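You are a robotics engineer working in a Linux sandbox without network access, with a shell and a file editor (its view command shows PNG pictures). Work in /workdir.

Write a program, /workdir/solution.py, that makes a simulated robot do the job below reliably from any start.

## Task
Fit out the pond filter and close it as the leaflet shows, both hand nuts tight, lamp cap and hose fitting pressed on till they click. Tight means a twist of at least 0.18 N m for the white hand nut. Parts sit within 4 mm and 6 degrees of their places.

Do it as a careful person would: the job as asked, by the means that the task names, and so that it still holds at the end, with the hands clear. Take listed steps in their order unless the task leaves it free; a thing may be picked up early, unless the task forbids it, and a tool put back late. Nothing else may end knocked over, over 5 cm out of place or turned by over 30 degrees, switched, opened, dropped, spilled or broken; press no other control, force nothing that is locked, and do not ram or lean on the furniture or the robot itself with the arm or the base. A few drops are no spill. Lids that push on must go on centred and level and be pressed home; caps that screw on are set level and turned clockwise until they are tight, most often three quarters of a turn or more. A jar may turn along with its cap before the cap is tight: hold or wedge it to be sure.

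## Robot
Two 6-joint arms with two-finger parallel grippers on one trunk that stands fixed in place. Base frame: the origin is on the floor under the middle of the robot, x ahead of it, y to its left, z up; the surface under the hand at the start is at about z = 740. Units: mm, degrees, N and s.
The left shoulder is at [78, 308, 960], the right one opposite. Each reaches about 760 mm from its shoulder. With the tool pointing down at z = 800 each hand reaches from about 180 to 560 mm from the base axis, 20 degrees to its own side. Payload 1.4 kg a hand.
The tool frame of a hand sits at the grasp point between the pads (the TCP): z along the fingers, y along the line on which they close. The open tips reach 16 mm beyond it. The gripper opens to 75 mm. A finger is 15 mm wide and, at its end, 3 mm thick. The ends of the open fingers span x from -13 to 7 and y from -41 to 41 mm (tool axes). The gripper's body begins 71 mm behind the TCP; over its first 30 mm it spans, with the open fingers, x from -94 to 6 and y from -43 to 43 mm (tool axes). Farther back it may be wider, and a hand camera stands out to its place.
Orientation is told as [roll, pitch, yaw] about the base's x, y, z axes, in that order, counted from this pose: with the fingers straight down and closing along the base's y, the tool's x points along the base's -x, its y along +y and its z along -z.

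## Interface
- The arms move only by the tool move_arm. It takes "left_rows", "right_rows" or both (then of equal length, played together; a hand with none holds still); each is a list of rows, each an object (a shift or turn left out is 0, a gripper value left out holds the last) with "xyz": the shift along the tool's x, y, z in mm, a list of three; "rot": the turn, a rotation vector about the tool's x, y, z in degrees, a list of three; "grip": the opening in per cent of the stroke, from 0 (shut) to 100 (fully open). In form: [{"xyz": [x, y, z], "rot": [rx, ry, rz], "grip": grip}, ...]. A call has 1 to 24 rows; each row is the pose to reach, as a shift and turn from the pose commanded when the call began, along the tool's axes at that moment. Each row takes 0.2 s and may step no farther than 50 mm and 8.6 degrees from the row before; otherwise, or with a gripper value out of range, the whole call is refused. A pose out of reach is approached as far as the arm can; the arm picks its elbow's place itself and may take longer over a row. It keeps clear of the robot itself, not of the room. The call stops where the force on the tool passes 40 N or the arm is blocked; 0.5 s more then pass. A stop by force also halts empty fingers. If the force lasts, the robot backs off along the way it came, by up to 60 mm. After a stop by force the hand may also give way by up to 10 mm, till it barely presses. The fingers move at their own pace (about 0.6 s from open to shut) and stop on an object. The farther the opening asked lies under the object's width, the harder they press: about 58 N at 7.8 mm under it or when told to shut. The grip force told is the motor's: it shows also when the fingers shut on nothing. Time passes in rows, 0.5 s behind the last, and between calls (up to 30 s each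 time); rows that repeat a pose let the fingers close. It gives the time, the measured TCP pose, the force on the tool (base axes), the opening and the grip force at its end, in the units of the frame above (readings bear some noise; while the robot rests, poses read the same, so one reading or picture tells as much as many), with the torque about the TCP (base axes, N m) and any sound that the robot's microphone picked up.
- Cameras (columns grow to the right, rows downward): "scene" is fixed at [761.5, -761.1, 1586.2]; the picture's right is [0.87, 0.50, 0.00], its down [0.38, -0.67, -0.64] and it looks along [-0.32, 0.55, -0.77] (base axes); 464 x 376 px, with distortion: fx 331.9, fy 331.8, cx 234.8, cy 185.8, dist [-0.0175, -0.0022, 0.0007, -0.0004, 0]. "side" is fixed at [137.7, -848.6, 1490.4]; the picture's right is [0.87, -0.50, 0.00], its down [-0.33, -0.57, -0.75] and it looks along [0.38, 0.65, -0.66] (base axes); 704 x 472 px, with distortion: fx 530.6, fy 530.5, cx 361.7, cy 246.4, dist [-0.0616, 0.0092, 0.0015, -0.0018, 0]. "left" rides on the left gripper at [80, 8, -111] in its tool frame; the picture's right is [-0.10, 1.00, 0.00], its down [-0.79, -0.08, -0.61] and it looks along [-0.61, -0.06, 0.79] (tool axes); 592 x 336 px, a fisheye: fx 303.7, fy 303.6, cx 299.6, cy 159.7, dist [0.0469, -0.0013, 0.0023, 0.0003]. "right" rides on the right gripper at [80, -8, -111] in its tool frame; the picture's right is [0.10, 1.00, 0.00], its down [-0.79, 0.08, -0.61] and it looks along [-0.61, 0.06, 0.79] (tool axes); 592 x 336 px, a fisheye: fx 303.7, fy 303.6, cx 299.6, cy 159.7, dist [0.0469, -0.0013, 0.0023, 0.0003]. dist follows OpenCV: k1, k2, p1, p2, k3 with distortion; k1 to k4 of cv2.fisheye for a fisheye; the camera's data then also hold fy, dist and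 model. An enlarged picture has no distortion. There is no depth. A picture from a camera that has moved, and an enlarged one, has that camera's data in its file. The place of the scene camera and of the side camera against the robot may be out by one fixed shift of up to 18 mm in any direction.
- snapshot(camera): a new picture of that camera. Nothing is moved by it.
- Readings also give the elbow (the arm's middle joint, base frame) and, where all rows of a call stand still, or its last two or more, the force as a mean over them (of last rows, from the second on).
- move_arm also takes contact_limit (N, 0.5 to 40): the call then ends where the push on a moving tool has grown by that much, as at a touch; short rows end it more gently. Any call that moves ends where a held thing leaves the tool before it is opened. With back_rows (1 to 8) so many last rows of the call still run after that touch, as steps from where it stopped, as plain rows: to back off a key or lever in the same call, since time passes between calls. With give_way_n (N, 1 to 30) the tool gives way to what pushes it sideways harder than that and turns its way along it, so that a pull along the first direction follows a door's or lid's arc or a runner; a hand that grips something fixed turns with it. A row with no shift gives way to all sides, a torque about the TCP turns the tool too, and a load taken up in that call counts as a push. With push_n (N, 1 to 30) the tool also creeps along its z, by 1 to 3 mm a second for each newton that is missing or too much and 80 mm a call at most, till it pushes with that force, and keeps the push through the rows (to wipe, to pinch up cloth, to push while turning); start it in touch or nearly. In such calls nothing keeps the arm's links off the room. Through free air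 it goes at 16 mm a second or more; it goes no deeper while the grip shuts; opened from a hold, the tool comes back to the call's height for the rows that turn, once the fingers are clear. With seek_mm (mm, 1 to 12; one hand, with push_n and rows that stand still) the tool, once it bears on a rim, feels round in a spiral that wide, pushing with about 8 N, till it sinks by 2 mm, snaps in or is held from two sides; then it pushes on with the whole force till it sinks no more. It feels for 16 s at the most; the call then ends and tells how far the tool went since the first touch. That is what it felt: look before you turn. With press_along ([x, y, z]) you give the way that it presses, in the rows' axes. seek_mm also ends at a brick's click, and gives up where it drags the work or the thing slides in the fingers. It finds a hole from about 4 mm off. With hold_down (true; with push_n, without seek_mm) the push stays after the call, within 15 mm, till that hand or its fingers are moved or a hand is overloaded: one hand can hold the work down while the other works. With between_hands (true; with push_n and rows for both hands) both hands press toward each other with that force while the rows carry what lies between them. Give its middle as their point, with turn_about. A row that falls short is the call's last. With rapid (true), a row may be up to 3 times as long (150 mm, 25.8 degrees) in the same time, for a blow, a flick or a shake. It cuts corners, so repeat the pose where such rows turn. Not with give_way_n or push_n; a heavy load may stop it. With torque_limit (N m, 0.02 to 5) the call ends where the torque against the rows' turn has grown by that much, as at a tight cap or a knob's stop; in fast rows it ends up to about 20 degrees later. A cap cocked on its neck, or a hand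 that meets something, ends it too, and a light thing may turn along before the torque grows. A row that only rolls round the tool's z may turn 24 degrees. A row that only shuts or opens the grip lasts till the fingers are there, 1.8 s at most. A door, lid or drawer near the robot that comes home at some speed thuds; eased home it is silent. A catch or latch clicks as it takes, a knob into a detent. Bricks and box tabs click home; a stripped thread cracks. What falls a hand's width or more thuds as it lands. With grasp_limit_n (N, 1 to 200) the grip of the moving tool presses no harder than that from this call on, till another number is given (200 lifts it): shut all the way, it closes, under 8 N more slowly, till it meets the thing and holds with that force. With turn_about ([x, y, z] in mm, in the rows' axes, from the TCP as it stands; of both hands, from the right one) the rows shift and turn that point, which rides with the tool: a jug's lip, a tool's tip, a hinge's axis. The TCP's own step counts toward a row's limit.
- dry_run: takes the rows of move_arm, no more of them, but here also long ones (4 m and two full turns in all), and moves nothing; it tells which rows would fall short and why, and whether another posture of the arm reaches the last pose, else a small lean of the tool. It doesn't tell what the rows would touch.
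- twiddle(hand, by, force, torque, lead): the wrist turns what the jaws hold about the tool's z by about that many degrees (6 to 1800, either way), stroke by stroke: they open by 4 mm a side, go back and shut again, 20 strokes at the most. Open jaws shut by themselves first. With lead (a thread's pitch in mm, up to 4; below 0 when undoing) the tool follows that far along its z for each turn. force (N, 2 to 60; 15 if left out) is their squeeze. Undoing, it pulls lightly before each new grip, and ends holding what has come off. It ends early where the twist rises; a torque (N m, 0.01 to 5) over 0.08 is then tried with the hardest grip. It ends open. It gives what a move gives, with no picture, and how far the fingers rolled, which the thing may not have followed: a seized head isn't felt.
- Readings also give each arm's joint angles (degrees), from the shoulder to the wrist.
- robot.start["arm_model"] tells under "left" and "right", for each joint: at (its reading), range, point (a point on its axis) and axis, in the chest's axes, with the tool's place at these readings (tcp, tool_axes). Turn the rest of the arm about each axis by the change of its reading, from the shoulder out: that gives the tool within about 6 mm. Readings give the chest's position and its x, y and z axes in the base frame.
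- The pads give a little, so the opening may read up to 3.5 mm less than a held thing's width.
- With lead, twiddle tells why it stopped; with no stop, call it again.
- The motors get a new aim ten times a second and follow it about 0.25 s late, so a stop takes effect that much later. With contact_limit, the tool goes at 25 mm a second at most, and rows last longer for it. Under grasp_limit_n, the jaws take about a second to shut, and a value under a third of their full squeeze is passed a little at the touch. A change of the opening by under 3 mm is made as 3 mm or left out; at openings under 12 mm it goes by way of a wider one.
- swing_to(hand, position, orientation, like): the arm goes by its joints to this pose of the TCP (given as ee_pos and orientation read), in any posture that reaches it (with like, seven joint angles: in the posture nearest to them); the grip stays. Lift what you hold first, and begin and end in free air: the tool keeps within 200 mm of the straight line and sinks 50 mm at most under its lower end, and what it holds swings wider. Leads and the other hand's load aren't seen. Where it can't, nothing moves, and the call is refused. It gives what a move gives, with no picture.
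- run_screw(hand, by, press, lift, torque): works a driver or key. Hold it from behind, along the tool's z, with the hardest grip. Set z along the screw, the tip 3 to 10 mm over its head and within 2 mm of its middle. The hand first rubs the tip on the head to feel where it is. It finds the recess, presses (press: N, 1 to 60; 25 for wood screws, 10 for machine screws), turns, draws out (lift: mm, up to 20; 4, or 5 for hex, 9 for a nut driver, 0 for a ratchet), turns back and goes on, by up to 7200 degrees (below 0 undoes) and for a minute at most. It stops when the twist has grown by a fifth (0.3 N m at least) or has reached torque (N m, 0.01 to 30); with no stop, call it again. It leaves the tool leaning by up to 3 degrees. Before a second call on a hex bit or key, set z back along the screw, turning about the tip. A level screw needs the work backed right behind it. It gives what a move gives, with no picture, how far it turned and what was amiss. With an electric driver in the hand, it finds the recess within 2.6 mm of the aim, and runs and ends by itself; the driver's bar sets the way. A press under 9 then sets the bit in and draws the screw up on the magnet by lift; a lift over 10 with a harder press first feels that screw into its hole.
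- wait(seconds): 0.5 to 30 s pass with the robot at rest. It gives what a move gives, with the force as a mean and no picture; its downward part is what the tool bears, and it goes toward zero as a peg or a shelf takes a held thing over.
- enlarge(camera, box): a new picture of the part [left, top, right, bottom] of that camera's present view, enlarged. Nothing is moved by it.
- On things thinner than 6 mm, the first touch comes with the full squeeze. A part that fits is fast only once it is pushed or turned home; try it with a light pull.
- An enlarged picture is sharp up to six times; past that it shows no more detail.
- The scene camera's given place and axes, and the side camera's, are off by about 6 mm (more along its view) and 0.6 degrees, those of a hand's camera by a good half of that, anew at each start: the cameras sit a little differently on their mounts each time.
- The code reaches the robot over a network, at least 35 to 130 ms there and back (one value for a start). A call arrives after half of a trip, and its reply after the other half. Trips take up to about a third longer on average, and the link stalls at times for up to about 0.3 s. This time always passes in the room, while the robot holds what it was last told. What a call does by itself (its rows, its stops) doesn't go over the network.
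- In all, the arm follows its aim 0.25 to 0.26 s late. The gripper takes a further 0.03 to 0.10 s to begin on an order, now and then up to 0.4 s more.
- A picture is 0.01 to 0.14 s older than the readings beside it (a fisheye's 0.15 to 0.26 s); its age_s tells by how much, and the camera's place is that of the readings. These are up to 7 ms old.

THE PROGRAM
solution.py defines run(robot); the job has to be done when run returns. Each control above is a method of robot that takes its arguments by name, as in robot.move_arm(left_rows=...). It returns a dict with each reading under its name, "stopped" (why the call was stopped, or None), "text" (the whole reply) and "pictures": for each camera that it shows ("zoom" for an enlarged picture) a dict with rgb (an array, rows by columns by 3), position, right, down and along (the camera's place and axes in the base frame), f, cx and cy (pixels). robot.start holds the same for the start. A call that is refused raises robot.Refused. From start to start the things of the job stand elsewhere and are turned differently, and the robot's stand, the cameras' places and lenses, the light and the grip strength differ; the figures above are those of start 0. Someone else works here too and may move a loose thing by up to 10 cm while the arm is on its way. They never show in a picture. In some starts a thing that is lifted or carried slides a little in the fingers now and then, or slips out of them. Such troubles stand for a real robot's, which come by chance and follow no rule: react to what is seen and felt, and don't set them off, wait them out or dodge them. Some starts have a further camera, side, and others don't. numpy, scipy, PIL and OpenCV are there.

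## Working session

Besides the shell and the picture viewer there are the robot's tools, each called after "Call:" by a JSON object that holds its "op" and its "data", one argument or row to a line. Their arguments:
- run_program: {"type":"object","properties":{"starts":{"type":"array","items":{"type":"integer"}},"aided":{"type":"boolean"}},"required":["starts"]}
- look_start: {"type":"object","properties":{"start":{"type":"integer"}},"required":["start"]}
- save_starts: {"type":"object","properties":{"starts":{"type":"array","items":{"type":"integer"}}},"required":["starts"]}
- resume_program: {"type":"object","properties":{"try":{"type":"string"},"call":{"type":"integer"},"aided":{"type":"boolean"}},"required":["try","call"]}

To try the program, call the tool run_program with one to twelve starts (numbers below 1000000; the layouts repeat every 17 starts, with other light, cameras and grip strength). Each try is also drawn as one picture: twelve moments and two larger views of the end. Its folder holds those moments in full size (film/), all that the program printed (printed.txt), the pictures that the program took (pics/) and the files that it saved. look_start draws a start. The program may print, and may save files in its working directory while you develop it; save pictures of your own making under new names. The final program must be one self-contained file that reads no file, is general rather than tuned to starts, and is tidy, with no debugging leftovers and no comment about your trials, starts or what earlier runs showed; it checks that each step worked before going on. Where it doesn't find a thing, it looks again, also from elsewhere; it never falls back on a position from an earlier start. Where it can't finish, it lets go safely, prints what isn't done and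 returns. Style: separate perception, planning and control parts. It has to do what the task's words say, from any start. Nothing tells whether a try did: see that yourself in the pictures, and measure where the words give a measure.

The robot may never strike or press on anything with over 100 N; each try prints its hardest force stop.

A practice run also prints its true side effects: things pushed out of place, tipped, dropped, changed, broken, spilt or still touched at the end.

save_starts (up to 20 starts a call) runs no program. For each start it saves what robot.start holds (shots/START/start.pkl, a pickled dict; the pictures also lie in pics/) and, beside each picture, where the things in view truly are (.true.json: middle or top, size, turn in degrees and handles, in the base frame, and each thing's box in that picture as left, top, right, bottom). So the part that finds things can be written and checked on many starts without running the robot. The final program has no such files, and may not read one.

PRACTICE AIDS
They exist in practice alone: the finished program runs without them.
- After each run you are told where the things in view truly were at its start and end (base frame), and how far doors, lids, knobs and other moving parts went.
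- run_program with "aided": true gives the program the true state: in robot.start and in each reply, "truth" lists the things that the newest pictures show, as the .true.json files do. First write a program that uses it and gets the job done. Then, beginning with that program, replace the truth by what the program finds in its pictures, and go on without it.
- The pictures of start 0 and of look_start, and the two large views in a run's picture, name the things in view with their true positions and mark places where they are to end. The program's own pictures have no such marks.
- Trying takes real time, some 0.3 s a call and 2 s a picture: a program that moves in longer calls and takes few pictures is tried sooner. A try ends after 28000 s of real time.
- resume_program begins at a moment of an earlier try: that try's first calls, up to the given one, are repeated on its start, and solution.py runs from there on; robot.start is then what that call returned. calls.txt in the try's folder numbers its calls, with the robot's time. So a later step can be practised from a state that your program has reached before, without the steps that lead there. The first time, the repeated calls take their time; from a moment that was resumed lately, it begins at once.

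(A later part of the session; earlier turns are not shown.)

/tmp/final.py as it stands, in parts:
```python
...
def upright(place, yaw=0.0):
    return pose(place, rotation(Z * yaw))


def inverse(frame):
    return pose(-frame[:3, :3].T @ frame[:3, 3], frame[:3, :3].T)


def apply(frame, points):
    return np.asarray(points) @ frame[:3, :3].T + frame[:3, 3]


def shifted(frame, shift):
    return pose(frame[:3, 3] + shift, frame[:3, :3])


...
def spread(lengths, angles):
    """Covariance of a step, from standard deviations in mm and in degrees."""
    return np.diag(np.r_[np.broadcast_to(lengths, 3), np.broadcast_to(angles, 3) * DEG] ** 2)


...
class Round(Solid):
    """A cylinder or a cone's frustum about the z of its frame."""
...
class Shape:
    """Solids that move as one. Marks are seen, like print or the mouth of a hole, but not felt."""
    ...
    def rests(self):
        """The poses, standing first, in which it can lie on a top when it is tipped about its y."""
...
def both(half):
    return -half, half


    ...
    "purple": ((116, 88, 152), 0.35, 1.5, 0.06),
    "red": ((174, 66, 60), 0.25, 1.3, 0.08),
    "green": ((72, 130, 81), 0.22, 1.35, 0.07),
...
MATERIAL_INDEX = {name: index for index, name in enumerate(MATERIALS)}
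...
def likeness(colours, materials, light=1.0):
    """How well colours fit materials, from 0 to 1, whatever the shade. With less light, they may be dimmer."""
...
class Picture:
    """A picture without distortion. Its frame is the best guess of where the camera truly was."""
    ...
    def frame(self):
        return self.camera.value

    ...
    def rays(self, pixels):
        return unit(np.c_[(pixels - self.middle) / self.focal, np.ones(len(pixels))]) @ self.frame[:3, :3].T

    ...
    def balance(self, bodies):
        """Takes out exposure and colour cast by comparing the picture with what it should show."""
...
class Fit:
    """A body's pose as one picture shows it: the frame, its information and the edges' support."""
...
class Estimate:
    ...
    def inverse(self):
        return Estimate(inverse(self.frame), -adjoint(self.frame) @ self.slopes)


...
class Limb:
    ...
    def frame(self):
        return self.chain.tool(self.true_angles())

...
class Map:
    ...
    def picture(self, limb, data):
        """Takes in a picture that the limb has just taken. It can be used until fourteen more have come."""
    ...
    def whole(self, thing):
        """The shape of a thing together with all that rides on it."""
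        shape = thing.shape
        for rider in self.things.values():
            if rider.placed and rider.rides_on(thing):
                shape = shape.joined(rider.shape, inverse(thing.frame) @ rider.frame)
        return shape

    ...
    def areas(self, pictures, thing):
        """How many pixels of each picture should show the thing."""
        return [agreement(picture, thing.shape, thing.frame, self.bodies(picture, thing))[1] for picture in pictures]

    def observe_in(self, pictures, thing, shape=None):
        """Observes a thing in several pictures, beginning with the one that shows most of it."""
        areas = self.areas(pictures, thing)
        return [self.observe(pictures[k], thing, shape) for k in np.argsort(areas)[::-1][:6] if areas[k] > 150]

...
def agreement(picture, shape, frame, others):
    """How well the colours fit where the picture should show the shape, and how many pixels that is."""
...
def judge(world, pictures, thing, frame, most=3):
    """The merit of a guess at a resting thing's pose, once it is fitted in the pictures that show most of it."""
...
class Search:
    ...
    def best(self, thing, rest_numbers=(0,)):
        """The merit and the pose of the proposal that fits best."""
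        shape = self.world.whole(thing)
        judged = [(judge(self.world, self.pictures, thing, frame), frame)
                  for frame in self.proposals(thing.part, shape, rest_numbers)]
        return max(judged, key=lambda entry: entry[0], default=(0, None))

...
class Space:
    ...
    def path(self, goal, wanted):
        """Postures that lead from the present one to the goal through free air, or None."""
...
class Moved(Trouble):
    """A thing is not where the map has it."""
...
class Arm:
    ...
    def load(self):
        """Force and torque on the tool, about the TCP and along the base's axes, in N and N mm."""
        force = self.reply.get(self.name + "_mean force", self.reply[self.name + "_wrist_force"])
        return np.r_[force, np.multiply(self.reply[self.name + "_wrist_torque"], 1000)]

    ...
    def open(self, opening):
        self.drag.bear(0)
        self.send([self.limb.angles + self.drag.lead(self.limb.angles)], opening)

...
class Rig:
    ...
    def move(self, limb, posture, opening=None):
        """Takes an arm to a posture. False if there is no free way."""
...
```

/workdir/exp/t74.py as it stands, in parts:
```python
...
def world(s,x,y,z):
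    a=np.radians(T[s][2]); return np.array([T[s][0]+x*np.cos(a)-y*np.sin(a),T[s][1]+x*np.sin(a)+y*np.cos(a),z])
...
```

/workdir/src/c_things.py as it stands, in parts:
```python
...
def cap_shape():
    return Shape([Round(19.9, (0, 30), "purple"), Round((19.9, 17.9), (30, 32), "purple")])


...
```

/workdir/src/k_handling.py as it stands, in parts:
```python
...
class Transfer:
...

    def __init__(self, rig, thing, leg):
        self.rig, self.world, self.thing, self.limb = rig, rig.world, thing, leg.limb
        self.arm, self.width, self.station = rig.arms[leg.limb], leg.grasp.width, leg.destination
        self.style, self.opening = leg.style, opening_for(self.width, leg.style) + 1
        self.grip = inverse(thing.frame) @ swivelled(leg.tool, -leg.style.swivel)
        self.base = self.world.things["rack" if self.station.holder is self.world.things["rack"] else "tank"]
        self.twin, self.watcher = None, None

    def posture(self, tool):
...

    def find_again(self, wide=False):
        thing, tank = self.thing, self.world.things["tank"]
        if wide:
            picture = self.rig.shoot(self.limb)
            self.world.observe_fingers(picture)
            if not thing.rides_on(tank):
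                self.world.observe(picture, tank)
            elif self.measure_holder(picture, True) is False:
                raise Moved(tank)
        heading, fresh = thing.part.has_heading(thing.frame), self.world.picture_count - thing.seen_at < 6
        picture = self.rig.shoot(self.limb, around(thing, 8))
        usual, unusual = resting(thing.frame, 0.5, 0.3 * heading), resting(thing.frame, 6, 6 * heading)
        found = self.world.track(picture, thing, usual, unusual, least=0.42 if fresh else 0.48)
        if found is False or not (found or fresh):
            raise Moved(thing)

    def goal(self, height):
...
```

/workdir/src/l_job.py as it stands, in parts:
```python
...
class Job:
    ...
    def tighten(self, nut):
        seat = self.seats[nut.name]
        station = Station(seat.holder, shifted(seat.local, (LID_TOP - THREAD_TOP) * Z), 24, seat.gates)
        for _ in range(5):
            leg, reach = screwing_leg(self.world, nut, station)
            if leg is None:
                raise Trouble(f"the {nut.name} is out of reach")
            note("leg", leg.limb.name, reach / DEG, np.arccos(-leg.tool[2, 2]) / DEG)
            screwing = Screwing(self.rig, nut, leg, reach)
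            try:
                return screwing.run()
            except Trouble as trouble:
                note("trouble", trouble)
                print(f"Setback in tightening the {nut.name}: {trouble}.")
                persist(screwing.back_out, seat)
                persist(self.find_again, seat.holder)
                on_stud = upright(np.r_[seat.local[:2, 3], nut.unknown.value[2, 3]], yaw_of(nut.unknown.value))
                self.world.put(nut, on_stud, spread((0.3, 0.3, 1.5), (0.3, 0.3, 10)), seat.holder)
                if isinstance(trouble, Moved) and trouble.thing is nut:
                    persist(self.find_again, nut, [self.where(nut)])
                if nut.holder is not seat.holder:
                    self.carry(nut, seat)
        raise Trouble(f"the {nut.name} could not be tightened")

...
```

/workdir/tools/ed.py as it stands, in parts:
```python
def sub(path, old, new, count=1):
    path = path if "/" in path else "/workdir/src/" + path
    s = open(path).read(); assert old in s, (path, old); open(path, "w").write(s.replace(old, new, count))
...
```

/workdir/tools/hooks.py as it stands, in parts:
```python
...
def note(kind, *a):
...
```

View /workdir/view/m.png

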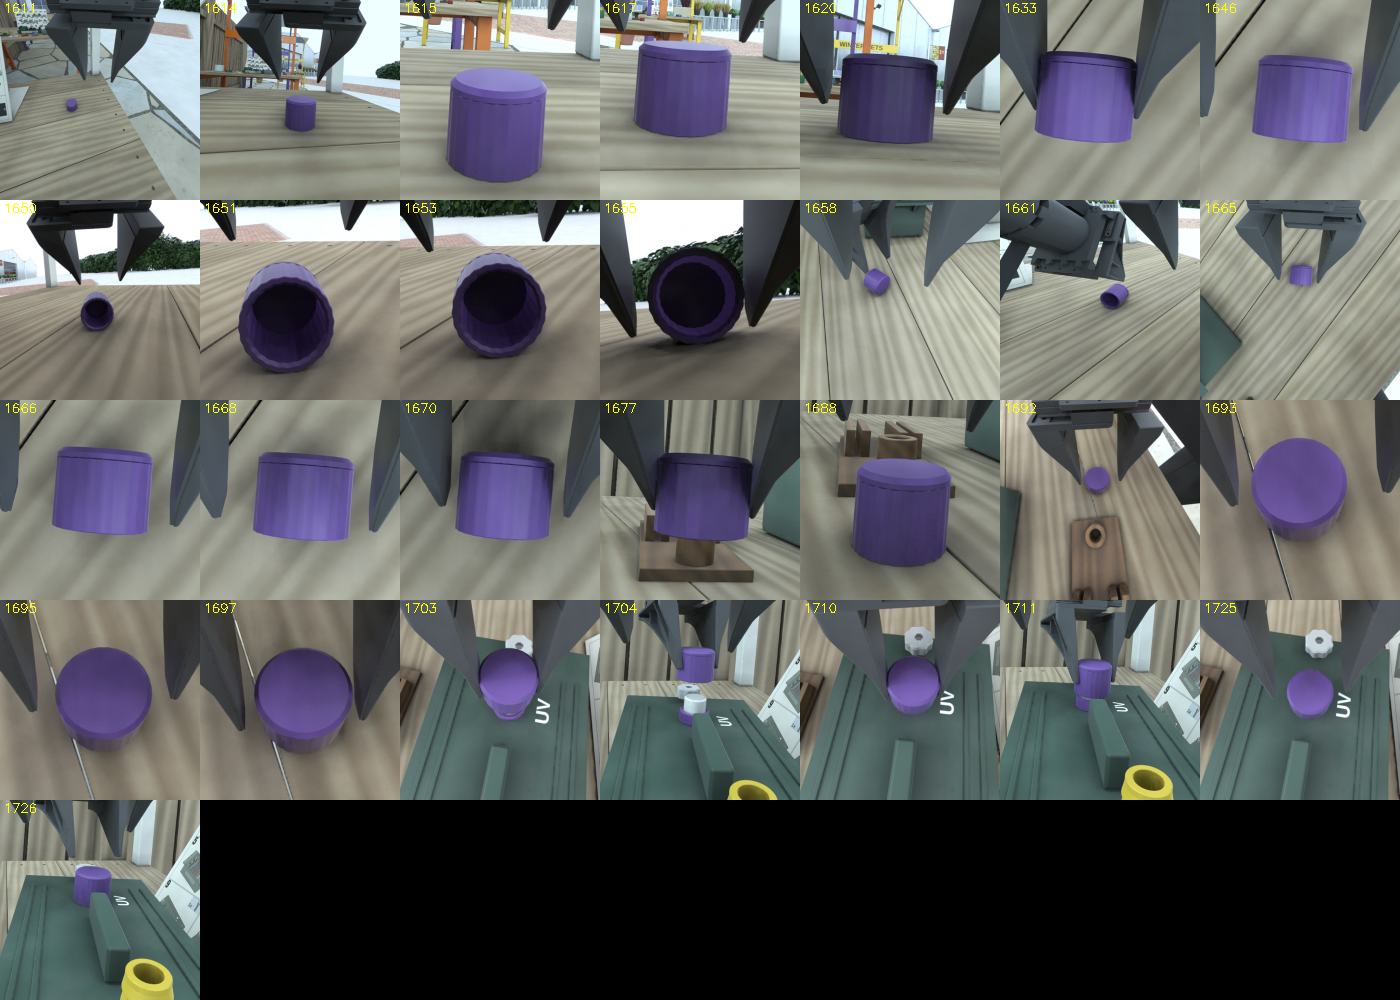

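View /workdir/view/m2.png

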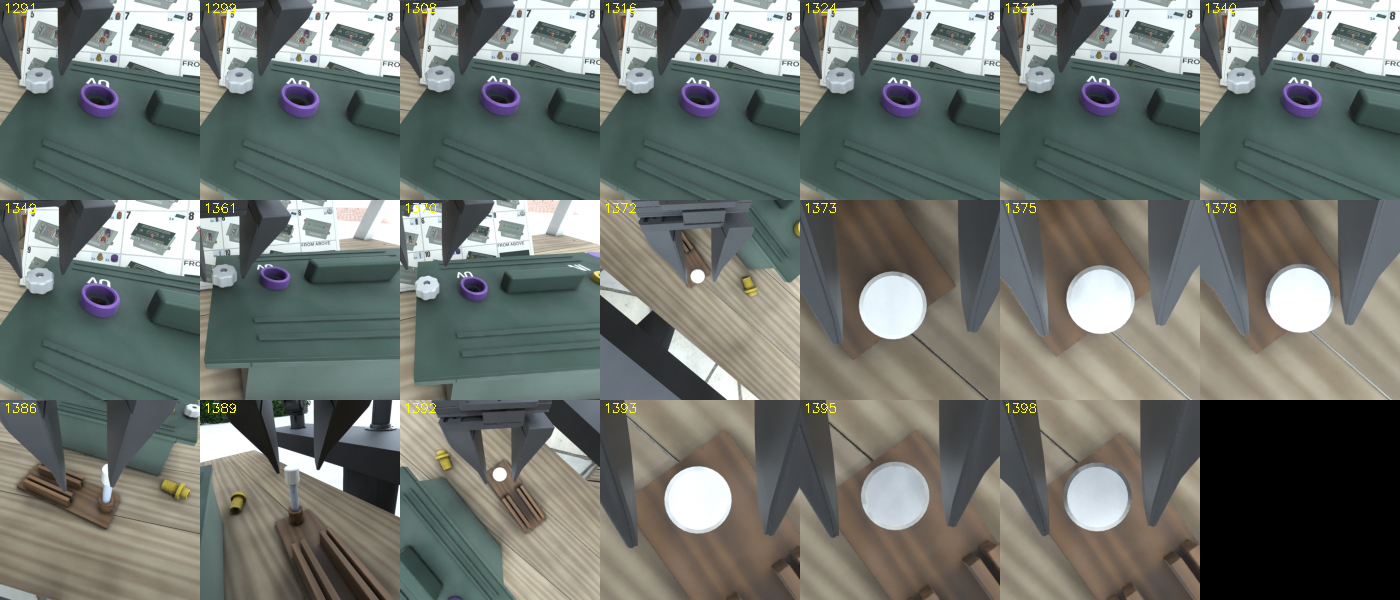

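```bash
cd /workdir; sed -n 1,116p src/c_things.py; python3 - <<'E'
import cv2,numpy as np
for st,n,pts in((121,1651,[(300,300),(300,170),(300,120)]),(121,1655,[(300,300)]),(113,1204,[(300,250)])):
    im=cv2.imread(f'runs/045_start{st}/pics/{n}_zoom.png')[:,:,::-1]; print(st,n,im.shape,[im[y-5:y+5,x-5:x+5].mean((0,1)).round().tolist() for x,y in pts])
E
ls shots | tr '\n' ' '
```

```text
TABLE_Z, TABLE_SIZE = 740.0, np.array([712.0, 1218.0])
FLOOR, RIM, LID_TOP, THREAD_TOP, STUD_TOP = 8.0, 108.4, 113.4, 121.0, 128.0
STUD_X, INLET_X, OUTLET_X, ROW_Y = 142.0, -95.0, 84.0, 45.0
DIVIDER_XS = (-64.0, 41.0)
PAD_XS = (-44.5, -11.5, 21.5)
ALONG_X = rotation(Y * 90 * DEG)


def tank_shape():
    solids = [Box(both(125), both(75), (5.2, FLOOR), "tank"),
              Round(13.6, (125, 151), "black", pose((0, 0, 31.2), ALONG_X))]
    marks = [Box(both(75.1), (-75.1, -75), zs, material) for zs, material in (((32, 62), "label"), ((62, 82), "any"))]
    marks += [Round(10.5, (FLOOR, 21.2), "grey", at(OUTLET_X))]
    marks += [Round(radii, zs, "grey", at(INLET_X, y))
              for radii, zs in ((4.05, (FLOOR, 34.6)), ((4.05, 1.85), (34.6, 40.4))) for y in (-ROW_Y, 0, ROW_Y)]
    for side in (-1, 1):
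        solids += [Box(both(125), (70 * side, 75 * side), (5.2, 108), "tank"),
                   Box((120 * side, 125 * side), both(75), (5.2, 108), "tank"),
                   Blunt(both(155.9), (72 * side, 78.9 * side), (102.7, 109.2), "tank"),
                   Blunt((122 * side, 155.9 * side), both(78.9), (102.7, 109.2), "tank"),
                   Round(4, (109.2, 127.7), "steel", at(STUD_X * side))]
        ribs = [(x + 4 * way, 1.65, 96) for x in DIVIDER_XS for way in (-1, 1)] + [(-28, 2.6, 80), (5, 2.6, 80)]
        marks += [Box((x - half, x + half), (64.1 * side, 72 * side), (FLOOR, top), "tank") for x, half, top in ribs]
        socket = at(OUTLET_X, ROW_Y * side)
        marks += [Round(23.9, (FLOOR, 20), "tank", socket), mouth(21.4, 20, socket)]
    return Shape(solids, marks)


def lid_shape():
    return Shape([Box(both(156), both(79), (0, 5), "lid"),
                  Box(both(45), both(7.3), (5, 28.5), "lid"),
                  Round(15, (5, 12.2), "yellow", at(INLET_X)),
                  Round(16, (5, 16), "purple", at(OUTLET_X))],
                 [mouth(10.5, 12.2, at(INLET_X)), mouth(12.5, 16, at(OUTLET_X))]
                 + [mouth(5, 5, at(x)) for x in both(STUD_X)])


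def divider_shape(colour, slits):
    return Shape([Box(both(2), both(68.8), (0, 87.8), colour)],
                 [Box(both(2.1), both(52), slits, "any", sharp=False)])


def pad_shape(colour):
    return Shape([Box(both(12.7), both(68), (0, 3.5), "dark"),
                  Box(both(12.8), both(67.8), (3.5, 68.4), colour),
                  Box(both(4.8), both(68.2), (68.4, 72), "dark"),
                  Box(both(4.7), both(19.6), (72, 93), colour + " tab")])


def brush_shape():
    return Shape([Round(18.7, (0, 1.5), "black"), Round(18.6, (1.5, 64.5), "black", sharp=False),
                  Round(14, (64.5, 69), "black"), Round(11, (69, 69.8), "dark"),
                  Round(7.55, (69.8, 91.7), "white"), Round((7.55, 5.4), (91.7, 92), "white")])


def cartridge_shape(colour):
    return Shape([Round(21, (0, 8.3), colour), Round(20.7, (8.3, 62), "any", sharp=False),
                  Round(21, (62, 67), colour), Round(8, (67, 90.6), colour)])


def standpipe_shape():
    return Shape([Round(14.9, (0, 87.3), "pipe")], [mouth(10.8, 87.3)])


def lamp_shape():
    return Shape([Round(7, (0, 81.6), "glass"), Round(12, (81.6, 105), "white")])


def nut_shape():
    angles = np.linspace(-22.5, 22.5, 7) * DEG
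    radii, ways = 14.25 + 0.75 * np.cos(8 * angles), turns(Z, angles)[:, :, 0]
    rings = [(radii - inset)[:, None] * ways + z * Z for inset, z in ((0, 6), (0, 17), (1.45, 18.5))]
    lines = [pair for ring in rings for pair in zip(ring, ring[1:])]
    lobe = Solid(np.vstack(rings + [6 * Z, 18.5 * Z]), "white", lines)
    lobes = [lobe.moved(upright((0, 0, 0), yaw)) for yaw in np.arange(0, 360, 45) * DEG]
    return Shape([Round(8.4, (0, 6), "any")] + lobes, [mouth(4.1, 18.5)])


def cap_shape():
    return Shape([Round(19.9, (0, 30), "purple"), Round((19.9, 17.9), (30, 32), "purple")])


def fitting_shape():
    barbs = [Round((11.7, 10.4), zs, "yellow") for zs in ((26.2, 33.2), (33.2, 40.2), (40.2, 48))]
    body = [Round(10, (0, 12), "yellow"), Round(17, (12, 18), "yellow"), Round(10.6, (18, 26.2), "yellow")]
    return Shape(body + barbs, [mouth(7.2, 0), mouth(7, 48)])


def rack_shape():
    rails = [Box((x + 2.7 * side, x + 10 * side), both(49.8), (7.7, 29.7), "rack")
             for x in both(22) for side in (-1, 1)]
    return Shape([Box(both(36), (-128, 72), (0, 7.7), "rack"), Round(12.8, (7.7, 33.4), "rack", at(0, -110))] + rails)


def leaflet_shape():
    board = pose((0, 0, 3), rotation(Y * 30 * DEG))
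    return Shape([Box((0, 188), both(208.5), (0, 3), "label"), Box((0, 3), both(208.5), (0, 301), "label", board)],
                 [Box((-0.1, 0), both(199), (10, 268), "any", board, sharp=False)])


def table_shape():
    """The table, with its origin on the middle of its top, its two posts and the fence to its left."""
    posts = [Box((295, 356), (545 * side, 609 * side), (0, 1200), "any", sharp=False) for side in (-1, 1)]
    fence = Box((-900, 900), (680, 720), (-700, 1200), "any", sharp=False)
    return Shape([Box(*map(both, TABLE_SIZE / 2), (-30, 0), "wood"), fence] + posts)


BARE_TABLE = Shape([Box((190, 800), both(500), (TABLE_Z - 30, TABLE_Z), "wood", sharp=False)])


# Where the fingers may close on a part: along the y of a frame. With the part's width there, a cost,
# and how much nearer to their tips than the middle of the pads they take it.
Hold = collections.namedtuple("Hold", "frame width cost retreat", defaults=[0])


121 1651 (592, 592, 3) [[13.0, 9.0, 19.0], [20.0, 12.0, 34.0], [35.0, 25.0, 56.0]]
121 1655 (592, 592, 3) [[13.0, 10.0, 18.0]]
113 1204 (592, 592, 3) [[67.0, 49.0, 85.0]]
0 1 10 11 12 13 14 15 16 2 3 4 5 6 7 8 9 
```

```bash
cd /workdir; cat tools/ed.py; cat tools/build.sh; cat tools/final.py | head -60; grep -h -o '"name": "[^"]*fitting"[^}]*' shots/*/pics/*scene.true.json 2>/dev/null | cut -c1-140 | head -20; grep -n "Transfer(" src/*.py
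```

```text
def sub(path, old, new, count=1):
    path = path if "/" in path else "/workdir/src/" + path
    s = open(path).read(); assert old in s, (path, old); open(path, "w").write(s.replace(old, new, count))
def between(path, start, end, new):
    """replaces from the start marker up to (not including) the end marker (None: to the end of the file)"""
    path = path if "/" in path else "/workdir/src/" + path
    s = open(path).read(); a = s.index(start); b = s.index(end, a + 1) if end else len(s)
    open(path, "w").write(s[:a] + new + s[b:])
#!/bin/bash
cd /workdir; cat src/*.py "$@" > solution.py; python3 -m py_compile solution.py
import glob,re,ast,sys,collections
s=''.join(open(f).read() for f in sorted(glob.glob('/workdir/src/*.py')))
s=re.sub(r'(?m)^ *note\(.*\n','',s)
assert 'note' not in s
t=ast.parse(s)
for i,l in enumerate(s.split('\n'),1):
    if len(l)>120: print('long',i,l[:60])
words=collections.Counter(re.findall(r'\w+',s))
for n in ast.walk(t):
    name=getattr(n,'name',None) if isinstance(n,(ast.FunctionDef,ast.ClassDef,ast.alias)) else n.id if isinstance(n,ast.Name) and isinstance(n.ctx,ast.Store) else n.attr if isinstance(n,ast.Attribute) and isinstance(n.ctx,ast.Store) else None
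    if name and words[name]==1 and not name.startswith('_'): print('unused',name)
for f in ast.walk(t):
    if isinstance(f,ast.FunctionDef):
        st={n.id for n in ast.walk(f) if isinstance(n,ast.Name) and isinstance(n.ctx,ast.Store)}|{a.arg for a in f.args.args}
        ld={n.id for n in ast.walk(f) if isinstance(n,ast.Name) and isinstance(n.ctx,ast.Load)}
        if st-ld-{'_','self'}: print('unused local',f.name,st-ld-{'_','self'})
loads={n.attr for n in ast.walk(t) if isinstance(n,ast.Attribute) and isinstance(n.ctx,ast.Load)}
print('write-only attrs',{n.attr for n in ast.walk(t) if isinstance(n,ast.Attribute) and isinstance(n.ctx,ast.Store)}-loads)
import builtins
defined={n.id for n in ast.walk(t) if isinstance(n,ast.Name) and isinstance(n.ctx,ast.Store)}|{getattr(n,'name',None) for n in ast.walk(t)}|{n.arg for n in ast.walk(t) if isinstance(n,ast.arg)}|set(dir(builtins))|{'np'}
print('undefined',{n.id for n in ast.walk(t) if isinstance(n,ast.Name)}-defined)
open(sys.argv[1] if len(sys.argv)>1 else '/tmp/final.py','w').write(s); print(len(s.split('\n')),'lines')
src/l_job.py:85:            transfer = Transfer(self.rig, thing, persist(self.plan, thing, target, setbacks))
src/l_job.py:139:            transfer = Transfer(self.rig, thing, Leg(limb, grasp_on(thing), limb.frame, station))
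src/l_job.py:146:                transfer = Transfer(self.rig, thing, Leg(limb, grasp_on(thing), limb.frame, station))
```

```bash
cd /workdir; python3 - <<'E'
import sys; sys.path.insert(0,'tools')
from ed import sub
sub('c_things.py','''    return Shape([Round(19.9, (0, 30), "purple"), Round((19.9, 17.9), (30, 32), "purple")])''',
'''    return Shape([Round(19.9, (0, 30), "purple"), Round((19.9, 17.9), (30, 32), "purple")],
                 [Round(16.5, both(0.05), "hollow")])''')
sub('d_vision.py','''    "red": ((174''','''    "hollow": ((30, 20, 45), 0.1, 1.8, 0.12),
    "red": ((174''')
sub('g_search.py','''        """The merit and the pose of the proposal that fits best."""
        shape = self.world.whole(thing)
        judged = [(judge(self.world, self.pictures, thing, frame), frame)''','''        """The merit and the pose of the proposal that fits best. In doubt, a thing does not stand on its head."""
        shape = self.world.whole(thing)
        judged = [(judge(self.world, self.pictures, thing, frame) - 0.1 * (frame[2, 2] < -0.9), frame)''')
sub('f_map.py','''    def observe_in(self''','''    def is_screened(self, picture, thing):
        """Tells whether a good part of a thing is hidden by something other than the hand that took the picture."""
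        hand = [(picture.hand, picture.frame @ inverse(picture.limb.mount.value))]
        return self.areas([picture], thing)[0] < 0.7 * agreement(picture, thing.shape, thing.frame, hand)[1]

    def observe_in(self''')
sub('k_handling.py','''    def __init__(self, rig, thing, leg):''','''    def __init__(self, rig, thing, leg, setbacks=0):''')
sub('k_handling.py','''        self.twin, self.watcher = None, None
''','''        self.twin, self.watcher, self.sighted, self.setbacks = None, None, False, setbacks
''')
sub('k_handling.py','''    def find_again(self, wide=False):
''','''    def find_again(self, wide=False):
        """Measures the thing anew. Once the hand has sighted it, a poor view from nearer by is no sign of a move."""
''')
sub('k_handling.py','''        if found is False or not (found or fresh):
            raise Moved(thing)
''','''        poor_view = found is None or (self.sighted and (self.setbacks > 2 or self.world.is_screened(picture, thing)))
        note("sight", found, poor_view, fresh)
        if found:
            self.sighted = True
        elif not (fresh and poor_view):
            raise Moved(thing)
''')
sub('l_job.py','''thing, target, setbacks))
            try:''','''thing, target, setbacks), setbacks)
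            try:''')
sub('l_job.py','''        for _ in range(5):
            leg, reach''','''        for _ in range(8):
            leg, reach''')
E
python3 tools/final.py /tmp/final.py; diff backups/final_c13a.py /tmp/final.py
cat > exp/t89.py <<'E'
import sys,json,cv2,numpy as np,glob,importlib.util
def mod(p):
    s=importlib.util.spec_from_file_location('S',p);S=importlib.util.module_from_spec(s);s.loader.exec_module(S);return S
O,N=mod('backups/final_c13a.py'),mod('/tmp/final.py')
def merits(S,f,frames):
    j=json.load(open(f[:-4]+'.json')); j['rgb']=cv2.imread(f)[:,:,::-1].copy(); p=S.Picture(j)
    table=[(S.BARE_TABLE,np.eye(4))]; p.balance(table); sh=S.cap_shape()
    m=cv2.morphologyEx((S.likeness(p.rgb,S.MATERIAL_INDEX['purple'],.2)>.4).astype(np.uint8),cv2.MORPH_CLOSE,np.ones((9,9)))
    k,lab,stt,c=cv2.connectedComponentsWithStats(m); b=1+stt[1:,4].argmax(); u=stt[b,:2]+stt[b,2:4]/2
    r=p.rays(u[None])[0]; o=p.frame[:3,3]; P=o+r*(S.TABLE_Z+18-o[2])/r[2]
    if frames=='near': P=o+r*41*p.focal/stt[b,2]
    out=[]
    for rest,yaws in ((sh.rests[0],[0]),(sh.rests[2],[0]),(sh.rests[1],range(0,360,20))):
        row=[]
        for yaw in yaws:
            fr=S.upright((0,0,0),np.radians(yaw))@rest; fr=S.shifted(fr,P-S.apply(fr,sh.centre))
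            fit=S.Fit(p,sh,fr,S.spread(5,5),[] if frames=='near' else table); row.append(fit.support*S.agreement(p,sh,fit.frame,table*0)[0])
        if len(row)>1: k=int(np.argmax(row)); row=[k*20,row[k],row[(k+9)%18]]
        out+=row
    return np.round(out,2).tolist()
for st,n,how in ((113,1171,''),(113,1174,''),(121,1589,''),(121,1603,''),(121,1611,''),(117,1222,''),(113,1198,''),(113,1200,''),(113,1204,'near'),(121,1651,'near'),(121,1655,'near'),(121,1658,''),(121,1661,'')):
    f=f'runs/045_start{st}/pics/{n}_zoom.png'; print(st,n,'old',merits(O,f,how),'new',merits(N,f,how))
E
python3 exp/t89.py
```

```text
unused numpy
unused local edges {'eye'}
write-only attrs set()
undefined set()
2800 lines
502c502,503
<     return Shape([Round(19.9, (0, 30), "purple"), Round((19.9, 17.9), (30, 32), "purple")])
---
>     return Shape([Round(19.9, (0, 30), "purple"), Round((19.9, 17.9), (30, 32), "purple")],
>                  [Round(16.5, both(0.05), "hollow")])
623a625
>     "hollow": ((30, 20, 45), 0.1, 1.8, 0.12),
1202a1205,1209
>     def is_screened(self, picture, thing):
>         """Tells whether a good part of a thing is hidden by something other than the hand that took the picture."""
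>         hand = [(picture.hand, picture.frame @ inverse(picture.limb.mount.value))]
>         return self.areas([picture], thing)[0] < 0.7 * agreement(picture, thing.shape, thing.frame, hand)[1]
> 
1352c1359
<         """The merit and the pose of the proposal that fits best."""
---
>         """The merit and the pose of the proposal that fits best. In doubt, a thing does not stand on its head."""
1354c1361
<         judged = [(judge(self.world, self.pictures, thing, frame), frame)
---
>         judged = [(judge(self.world, self.pictures, thing, frame) - 0.1 * (frame[2, 2] < -0.9), frame)
2257c2264
<     def __init__(self, rig, thing, leg):
---
>     def __init__(self, rig, thing, leg, setbacks=0):
2263c2270
<         self.twin, self.watcher = None, None
---
>         self.twin, self.watcher, self.sighted, self.setbacks = None, None, False, setbacks
2332a2340
>         """Measures the thing anew. Once the hand has sighted it, a poor view from nearer by is no sign of a move."""
2345c2353,2356
<         if found is False or not (found or fresh):
---
>         poor_view = found is None or (self.sighted and (self.setbacks > 2 or self.world.is_screened(picture, thing)))
>         if found:
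>             self.sighted = True
>         elif not (fresh and poor_view):
2688c2699
<             transfer = Transfer(self.rig, thing, persist(self.plan, thing, target, setbacks))
---
>             transfer = Transfer(self.rig, thing, persist(self.plan, thing, target, setbacks), setbacks)
2716c2727
<         for _ in range(5):
---
>         for _ in range(8):
113 1171 old [0.94, 0.95, 220.0, 0.8, 0.75] new [0.94, 0.32, 220.0, 0.8, 0.37]
113 1174 old [0.89, 0.91, 240.0, 0.72, 0.7] new [0.89, 0.28, 60.0, 0.7, 0.48]
121 1589 old [0.94, 0.94, 160.0, 0.89, 0.82] new [0.94, 0.31, 160.0, 0.89, 0.46]
121 1603 old [0.93, 0.92, 200.0, 0.87, 0.86] new [0.93, 0.31, 200.0, 0.87, 0.52]
121 1611 old [0.92, 0.95, 160.0, 0.86, 0.84] new [0.92, 0.31, 160.0, 0.86, 0.47]
117 1222 old [0.91, 0.9, 20.0, 0.65, 0.54] new [0.91, 0.25, 180.0, 0.59, 0.24]
113 1198 old [0.88, 0.74, 60.0, 0.94, 0.89] new [0.88, 0.3, 260.0, 0.92, 0.46]
113 1200 old [0.32, 0.31, 280.0, 0.88, 0.68] new [0.32, 0.14, 280.0, 0.88, 0.73]
113 1204 old [0.28, 0.29, 280.0, 0.93, 0.29] new [0.28, 0.12, 280.0, 0.93, 0.09]
121 1651 old [0.13, 0.09, 120.0, 0.4, 0.14] new [0.13, 0.11, 300.0, 0.69, 0.4]
121 1655 old [0.15, 0.19, 280.0, 0.23, 0.21] new [0.15, 0.16, 320.0, 0.44, 0.23]
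121 1658 old [0.36, 0.48, 280.0, 0.94, 0.87] new [0.36, 0.19, 280.0, 0.94, 0.48]
121 1661 old [0.34, 0.28, 320.0, 0.72, 0.68] new [0.34, 0.18, 300.0, 0.88, 0.68]
```

```bash
cd /workdir; cp -r src backups/src_c14a; cp /tmp/final.py backups/final_c14a.py; echo '{"until": {"117":"brush 2"}, "state": {}}' > dev.json; tools/build.sh tools/hooks.py
```

```text
(no output)
```

Call:
{"op": "run_program", "data": {
  "starts": [116,117],
  "aided": false
}}

```text
start 116: the program ran to its end; ended at 2426 s after 1168 calls; force stops 0; side effects: none; picture: runs/046_start116/film.png
truly, at the start (base frame, mm): filter tank middle [399.0, 6.0, 804.0], turned -89.0 degrees; yellow divider middle [224.0, 59.0, 792.0], turned -8.0 degrees; white divider middle [268.0, 52.0, 792.0], turned -8.0 degrees; grey standpipe middle [328.0, 349.0, 784.0], turned 57.0 degrees; orange cartridge middle [360.0, 243.0, 786.0], turned -51.0 degrees; purple cartridge middle [236.0, 241.0, 786.0], turned 91.0 degrees; blue filter pad middle [494.0, 290.0, 787.0], turned -119.0 degrees; red filter pad middle [548.0, 44.0, 787.0], turned 166.0 degrees; green filter pad middle [419.0, 432.0, 787.0], turned 17.0 degrees; black filter brush middle [497.0, 489.0, 786.0], turned -101.0 degrees; black filter brush middle [339.0, 420.0, 786.0], turned 162.0 degrees; black filter brush middle [605.0, 418.0, 786.0], turned 165.0 degrees; green filter lid middle [363.0, -308.0, 755.0], turned 1.0 degrees; ultraviolet lamp middle [229.0, -53.0, 801.0], turned -98.0 degrees; white hand nut middle [264.0, -531.0, 749.0], turned -108.0 degrees; white hand nut middle [482.0, -539.0, 749.0], turned -159.0 degrees
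truly, at the end (base frame, mm): filter tank middle [399.0, 6.0, 804.0], turned -89.0 degrees; yellow divider middle [399.0, 70.0, 792.0], turned 91.0 degrees; white divider middle [400.0, -35.0, 792.0], turned -89.0 degrees; grey standpipe middle [401.0, -78.0, 792.0], turned -29.0 degrees; orange cartridge middle [355.0, -78.0, 794.0], turned -50.0 degrees; purple cartridge middle [446.0, -77.0, 794.0], turned 17.0 degrees; blue filter pad middle [400.0, 51.0, 795.0], turned -89.0 degrees; red filter pad middle [398.0, 18.0, 795.0], turned 91.0 degrees; green filter pad middle [401.0, -14.0, 795.0], turned -89.0 degrees; black filter brush middle [443.0, 101.0, 794.0], turned 155.0 degrees; black filter brush middle [398.0, 101.0, 794.0], turned 58.0 degrees; black filter brush middle [353.0, 101.0, 794.0], turned 152.0 degrees; green filter lid middle [400.0, 7.0, 863.0], turned -89.0 degrees; ultraviolet lamp middle [401.0, -77.0, 826.0], turned -14.0 degrees; white hand nut middle [401.0, -136.0, 862.0], turned -37.0 degrees; white hand nut middle [397.0, 148.0, 862.0], turned -90.0 degrees
Setback with the hose fitting: the hose fitting is not where it was.
Setback with the hose fitting: the hose fitting can't be seen in the hand.
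Setback with the hose fitting: the hose fitting is not where it was.
The filter is fitted out and closed: both nuts are tight, and cap and fitting have clicked.
done 17 calls 1168 cpu 345

start 117: the program ran to its end; ended at 280 s after 157 calls; force stops 0; side effects: none; picture: runs/046_start117/film.png
truly, at the start (base frame, mm): filter tank middle [414.0, -80.0, 804.0], turned -91.0 degrees; yellow divider middle [227.0, -40.0, 792.0], turned -4.0 degrees; white divider middle [271.0, -43.0, 792.0], turned -4.0 degrees; grey standpipe middle [325.0, 127.0, 784.0], turned 135.0 degrees; orange cartridge middle [497.0, 307.0, 786.0], turned -169.0 degrees; purple cartridge middle [343.0, 373.0, 786.0], turned -56.0 degrees; blue filter pad middle [322.0, 205.0, 787.0], turned 96.0 degrees; red filter pad middle [450.0, 105.0, 787.0], turned -90.0 degrees; green filter pad middle [435.0, 151.0, 787.0], turned 93.0 degrees; black filter brush middle [645.0, 333.0, 786.0], turned 58.0 degrees; black filter brush middle [251.0, 88.0, 786.0], turned 129.0 degrees; black filter brush middle [214.0, 311.0, 786.0], turned 145.0 degrees; green filter lid middle [331.0, -366.0, 755.0], turned -8.0 degrees; ultraviolet lamp middle [240.0, -151.0, 801.0], turned -94.0 degrees; white hand nut middle [543.0, -177.0, 749.0], turned -18.0 degrees; white hand nut middle [340.0, -566.0, 749.0], turned -71.0 degrees
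truly, at the end (base frame, mm): filter tank middle [414.0, -80.0, 804.0], turned -91.0 degrees; yellow divider middle [415.0, -17.0, 792.0], turned -91.0 degrees; white divider middle [414.0, -121.0, 792.0], turned -91.0 degrees; grey standpipe middle [325.0, 127.0, 784.0], turned 135.0 degrees; orange cartridge middle [497.0, 307.0, 786.0], turned -169.0 degrees; purple cartridge middle [343.0, 373.0, 786.0], turned -56.0 degrees; blue filter pad middle [322.0, 205.0, 787.0], turned 96.0 degrees; red filter pad middle [450.0, 105.0, 787.0], turned -90.0 degrees; green filter pad middle [435.0, 151.0, 787.0], turned 93.0 degrees; black filter brush middle [645.0, 333.0, 786.0], turned 58.0 degrees; black filter brush middle [459.0, 14.0, 794.0], turned 175.0 degrees; black filter brush middle [214.0, 311.0, 786.0], turned 145.0 degrees; green filter lid middle [331.0, -366.0, 755.0], turned -8.0 degrees; ultraviolet lamp middle [241.0, -151.0, 801.0], turned -94.0 degrees; white hand nut middle [543.0, -177.0, 749.0], turned -18.0 degrees; white hand nut middle [340.0, -566.0, 749.0], turned -71.0 degrees
done 3 calls 157 cpu 38
```

```bash
cd /workdir; cp backups/final_c13a.py solution.py; L=runs/046_start116/log.txt; grep -n "sight" $L | grep -v "sight True" | head -20; echo; sed -n '/BEGIN lid/,$p' $L | grep -n -i "BEGIN\|trouble" ; echo; sed -n '/BEGIN hose fitting/,/BEGIN lamp cap/p' $L | cut -c1-190; grep "sight" runs/046_start117/log.txt
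```

```text
1149:1014  2034   sight False False False
1163:1028  2066   sight False True True
1180:1058  2212   sight False False True

1: 468   790 == BEGIN lid cpu 87
86: 541   911 == BEGIN nut 1 cpu 100
339: 791  1483 == BEGIN nut 2 cpu 123
519: 968  1929 == BEGIN lamp cpu 141
577:1008  1988 == BEGIN hose fitting cpu 147
582:1014  2034   trouble the hose fitting is not where it was
602:1034  2080   trouble the hose fitting can't be seen in the hand
613:1058  2212   trouble the hose fitting is not where it was
686:1125  2345 == BEGIN lamp cap cpu 340

1008  1988 == BEGIN hose fitting cpu 147
1008  1988   route [('left', [237.0, 177.0, 761.0], 5), ('left', [352.0, 73.0, 851.0], 67), ('left', [386.0, 107.0, 846.0], 0)] 28.79
1008  1988   leg left Style(reserve=0.55, gap=6, cramped=True, swivel=0.0)
1014  2034    track l hose fitting sup 0.02 mer 0.00 n 112  [2.3 0.7 4.9] [-0.4 -0.2  0.3]
1014  2034   sight False False False
1014  2034   trouble the hose fitting is not where it was
1018  2043   merits hose fitting [0.87, 0.27, 0.35, 0.37, 0.15, 0.25]
1018  2043   review [] [] 0.87 [   0.5    0.8   -0.2  248.1 -174.4  760.5]
1018  2043   route [('left', [237.0, 177.0, 761.0], 5), ('left', [352.0, 73.0, 852.0], 67), ('left', [385.0, 107.0, 846.0], 0)] 27.52
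1018  2043   leg left Style(reserve=1, gap=5, cramped=False, swivel=0)
1022  2058    track l hose fitting sup 0.49 mer 0.49 n 278  [-1.2  3.4 -7.6] [-0.8  1.  -0.3]
1022  2058   sight True False True
1024  2060    track l hose fitting sup 0.69 mer 0.69 n 280  [-2.1 -0.5  0.6] [-0.1  0.1 -0.2]
1024  2060   sight True False True
1024  2060   settle [-0.4  0.2  1.1 -0.3 -0.   0. ]
1025  2062   settle [-1.   1.4  0.5 -0.1  0.1 -0. ]
1026  2064   settle [-0.6  0.3  0.2 -0.3 -0.  -0. ]
1028  2066    track l hose fitting sup 0.00 mer 0.00 n 35  [-0.   0.  -0.1] [ 0.  0. -0.]
1028  2066   sight False True True
1028  2066   settle [-0.6  2.4 -2.   0.1  0.1 -0. ]
1029  2068   settle [-0.9  3.  -0.7  0.1  0.2 -0.5]
1030  2070   settle [ 0.2  0.4  0.4 -0.4 -0.  -0.5]
1031  2071   shut 19.6 23
1034  2080    track l hose fitting sup 0.16 mer 0.13 n 158  [ 0.7  0.  -0.3] [ 0.1 -0.1 -0. ]
1034  2080   inspect hose fitting [-45.   -2.3 -11.8] [ 0.1  0.3 -0.9] sd [2.1 1.8 2.5] [0.8 1.1 0.8] grip [ 0.4 -0.  -0.6  0.  -0.6 -0. ]
1034  2080   trouble the hose fitting can't be seen in the hand
1036  2081   relocate [0.6 0.7 0.7 0.7 0.6 0.7 0.7 0.2 0.3 0.3 0.7 0.6 0.5 0.3 0.4 0.6 0.4 0.4 0.2 0.3 0.4 0.6 0.5 0.3 0.2 0.6 0.7 0.2 0.2 0.5 0.6 0.2 0.2] [ 3.3  0.  -6.5 -0.1 -0.2  0.8]
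1036  2081    track l hose fitting sup 0.73 mer 0.67 n 148  [-0.   0.   0.1] [-0.  -0.   0.1]
1043  2154   merits hose fitting [0.19, 0.05, 0.13, 0.3, 0.09, -0.03]
1043  2154   review [] [] 0.3 [ -0.2  -1.   -0.2 219.2 297.9 760.5]
1054  2196   merits hose fitting [0.59, 0.39, 0.56, 0.25, 0.46]
1054  2196   review [] [] 0.59 [ -0.2   1.   -0.2 243.2 207.9 760.5]
1054  2196   route [('left', [355.0, -41.0, 852.0], 75), ('left', [385.0, 107.0, 846.0], 7)] 20.52
1054  2196   leg left Style(reserve=1, gap=5, cramped=False, swivel=0)
1058  2212    track l hose fitting sup 0.25 mer 0.25 n 362  [-0.6 -3.2  6.7] [ 0.9 -0.2  0.2]
1058  2212   sight False False True
1058  2212   trouble the hose fitting is not where it was
1063  2226   merits hose fitting [0.79, 0.34, 0.13, 0.21, 0.25, 0.3]
1063  2226   review [] [0.05] 0.79 [  0.2  -1.   -0.2 235.7 259.5 760.5]
1063  2226   route [('right', [350.0, 129.0, 852.0], 67), ('left', [386.0, 107.0, 847.0], 0)] 25.93
1063  2226   leg right Style(reserve=1, gap=5, cramped=False, swivel=0)
1069  2248    track r hose fitting sup 0.88 mer 0.88 n 270  [-0.1 -5.   0.1] [ 0.3 -0.3 -0. ]
1069  2248   sight True False True
1071  2250    track r hose fitting sup 0.86 mer 0.86 n 271  [ 0.2 -1.6  0.1] [-0.  -0.2 -0.1]
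1071  2250   sight True True True
1071  2250   settle [-1.5  0.4  0.3 -0.1 -0.1 -0. ]
1072  2252   settle [-0.2 -0.1  0.1 -0.3 -0.5 -0.3]
1074  2254    track r hose fitting sup 0.79 mer 0.79 n 247  [-0.5 -1.9  0.3] [-0.2 -0.1 -0.1]
1074  2254   sight True True True
1074  2254   settle [-2.1  0.3  0.6 -0.  -0.   0.2]
1075  2256   settle [-0.3 -0.4  0.  -0.2 -0.4 -0. ]
1076  2257   shut 19.6 23
1081  2273    track r lid sup 0.89 mer 0.89 n 301  [-2.  -4.   0.6] [0.1 0.6 0.3]
1081  2273    track r hose fitting sup 0.85 mer 0.85 n 149  [ 0.6 -0.2  0.4] [-0.  -0.9 -0. ]
1082  2273    track l tank sup 0.92 mer 0.83 n 64  [-0.5 -0.8 -2.9] [-0.5  0.3 -0.1]
1082  2273    track l lid sup 0.86 mer 0.86 n 476  [-0.5  0.2  0.7] [-0.1  0.1 -0. ]
1082  2273    track l hose fitting sup 0.83 mer 0.83 n 142  [-1.5 -0.2  0.8] [0.1 0.1 0.1]
1082  2273    track r hose fitting sup 0.85 mer 0.85 n 149  [ 0.3  0.  -0.1] [-0.  -0.1  0. ]
1082  2273   inspect hose fitting [ 3.   3.8 36.4] [ 1.  -1.5 -0. ] sd [0.2 0.2 0.2] [0.1 0.1 0.7] grip [ 0.6  0.2 -0.7 -0.1  1.2 -0. ]
1084  2278   settle [-0.4 -0.2  0.4  0.1  0.7  0. ]
1086  2281   press 2.0 [ -0.1  -1.1   3.4 -10.   20.   10. ] [342.3 130.7 895.2]
1087  2282   seated 0.42
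1091  2286    track r lid sup 0.89 mer 0.89 n 390  [-2.3 -3.   0. ] [-0.1  0.4  0.2]
1091  2286    track r hose fitting sup 0.91 mer 0.91 n 231  [ 0.6  0.3 -0.4] [ 0.4  0.1 -0. ]
1092  2286    track l tank sup 0.94 mer 0.94 n 80  [ 0.2 -0.3 -0.3] [-0.1  0.  -0.1]
1092  2286    track l lid sup 0.89 mer 0.89 n 473  [-0.2  0.6  0. ] [-0.  0. -0.]
1092  2286    track l hose fitting sup 0.80 mer 0.80 n 165  [-0.6 -0.8  0.3] [ 0.4 -0.1  0. ]
1092  2286   left hose fitting [ 1.7  1.7 -0.1] [ 0.2  0.8 -0.1] sd [0.2 0.5 0.3] [0.3 0.2 2.3] grip 
1092  2286   route [('left', [385.0, 107.0, 848.0], 0)] 7.38
1092  2286   leg left Style(reserve=1, gap=5, cramped=False, swivel=0)
1096  2302    track l tank sup 0.78 mer 0.78 n 341  [-3.1 -0.2  0.3] [-0.1  0.1  0.2]
1096  2302    track l lid sup 0.90 mer 0.90 n 399  [-0.2 -0.2  0.6] [ 0.  -0.  -0.1]
1097  2302    track l hose fitting sup 0.73 mer 0.73 n 243  [-0.3  1.6  0.3] [-0.6  0.3 -0. ]
1097  2302   sight True False True
1099  2305    track l hose fitting sup 0.75 mer 0.75 n 247  [-0.7 -0.2 -0.1] [-0.1  0.2 -0. ]
1099  2305   sight True True True
1099  2305   settle [-0.5 -0.4  0.4 -0.2  0.1 -0. ]
1101  2307    track l hose fitting sup 0.76 mer 0.76 n 241  [ 0.1  0.8 -0. ] [0.2 0.1 0.1]
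1101  2307   sight True True True
1101  2307   settle [-1.1  0.5 -1.7  0.1  0.1  0.1]
1102  2309   settle [-0.6 -0.1  0.7 -0.1 -0.1  0.1]
1103  2311   shut 20.2 23
1107  2323    track l lid sup 0.92 mer 0.92 n 477  [-1.3  0.7  0.9] [ 0.1 -0.   0.2]
1107  2323    track l hose fitting sup 0.84 mer 0.84 n 191  [-0.4  0.2  0.2] [ 0. -0. -0.]
1108  2323    track r lid sup 0.98 mer 0.98 n 297  [-0.7 -0.7 -0. ] [-0.2  0.   0.3]
1108  2323    track r hose fitting sup 0.75 mer 0.75 n 144  [-0.4  0.3 -0.7] [-0.2  0.1 -0. ]
1108  2323    track l hose fitting sup 0.84 mer 0.84 n 191  [ 0.  -0.   0.1] [ 0. -0.  0.]
1108  2323   inspect hose fitting [-0.1  1.3 27.8] [-0.2  0.1  0. ] sd [0.2 0.2 0.2] [0.1 0.2 0.7] grip [ 1.2  0.1 -1.   0.  -0.3  0. ]
1109  2326   settle [ 0.4  0.4 -0.3  0.5 -0.4 -0. ]
1110  2326    track l lid sup 0.91 mer 0.91 n 470  [-0.6  0.4 -0.1] [ 0.1 -0.   0. ]
1110  2326    track l hose fitting sup 0.85 mer 0.85 n 189  [ 0.  -0.   0.1] [-0. -0.  0.]
1111  2326    track r lid sup 0.97 mer 0.97 n 274  [0.2 0.1 0.2] [-0.  0.  0.]
1111  2326    track r hose fitting sup 0.77 mer 0.77 n 145  [-0.1  0.2 -0.5] [-0. -0. -0.]
1111  2326   inspect hose fitting [ 1.   0.5 19. ] [-0.1 -0.   0. ] sd [0.2 0.2 0.2] [0.1 0.2 0.7] grip [ 1.2  0.1 -1.   0.1 -0.3  0. ]
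1111  2326   settle [ 0.2  1.7 -0.3  0.6 -0.4 -0. ]
1112  2328   settle [ 1.2  0.  -0.4  0.6 -0.4  0. ]
1113  2330   settle [ 0.9 -0.3 -0.4  0.6 -0.3  0. ]
1114  2332   dropped 12 4.31
1116  2336   press 3.82 [-2.   1.4  4.6 70.  30.   0. ] [385.2 109.1 886.9]
1117  2337   press 7.64 [-1.7  0.7 10.1 90.   0.  30. ] [385.  108.8 885.8]
1118  2339   press 11.45 [ -1.6   1.1  14.  140.   50.    0. ] [384.8 108.5 885.1]
1119  2340   reply None ['heard: snap']
1119  2340   press 15.27 [ -0.6   0.4  18.3 150.   60.  -10. ] [384.9 108.6 883.5]
1120  2341   seated 1.21
1124  2345    track l lid sup 0.91 mer 0.91 n 417  [-1.9  0.9  0.2] [0.  0.1 0. ]
1124  2345    track l hose fitting sup 0.94 mer 0.94 n 225  [-0.6 -0.   1.3] [0.3 0.5 0. ]
1125  2345    track r lid sup 0.95 mer 0.95 n 221  [ 0.6 -0.3  0.2] [-0.1  0.1  0.1]
1125  2345    track r hose fitting sup 0.78 mer 0.78 n 161  [ 0.4 -0.1 -0.4] [-0.3 -1.1  0. ]
1125  2345   left hose fitting [-0.3 -0.1  0.8] [  0.   -0.6 -15. ] sd [0.6 0.2 0.3] [0.2 0.3 1.1] grip 
1125  2345 == BEGIN lamp cap cpu 340
  27    67   sight True False False
  29    69   sight True False True
  31    71   sight True False True
  76   144   sight True False False
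  78   147   sight True False True
  81   151   sight True False True
 121   212   sight True False False
 123   215   sight True False True
 125   218   sight True False True
```

```bash
cd /workdir; for d in runs/040_* runs/045_* runs/046_*; do echo $d $(date -u -r $d/solution.py +%H:%M) $(date -u -r $d/printed.txt +%H:%M) $(date -u -r $d/film.png +%H:%M); done; python3 tools/final.py /workdir/solution.py; cmp solution.py backups/final_c14a.py && echo "solution = c14a"; grep -c "dev.json\|note(" solution.py
```

```text
runs/040_start100 05:35 06:29 00:00
runs/040_start101 05:34 06:33 00:00
runs/040_start102 05:34 06:36 00:00
runs/040_start103 05:35 06:30 00:00
runs/040_start104 05:35 06:41 00:00
runs/040_start105 05:34 06:29 00:00
runs/040_start106 05:34 06:49 00:00
runs/040_start107 05:34 06:28 00:00
runs/040_start108 05:35 06:28 00:00
runs/040_start109 05:34 06:30 00:00
runs/045_start110 09:54 10:52 00:00
runs/045_start111 09:55 10:51 00:00
runs/045_start112 09:54 10:50 00:00
runs/045_start113 09:54 10:52 00:00
runs/045_start114 09:55 10:49 00:00
runs/045_start115 09:54 10:49 00:00
runs/045_start116 09:54 11:00 00:00
runs/045_start117 09:54 10:53 00:00
runs/045_start121 09:54 11:03 00:00
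runs/045_start124 09:54 10:47 00:00
runs/046_start116 11:19 12:09 00:00
runs/046_start117 11:19 11:24 00:00
unused numpy
unused local edges {'eye'}
write-only attrs set()
undefined set()
2800 lines
solution = c14a
0
```

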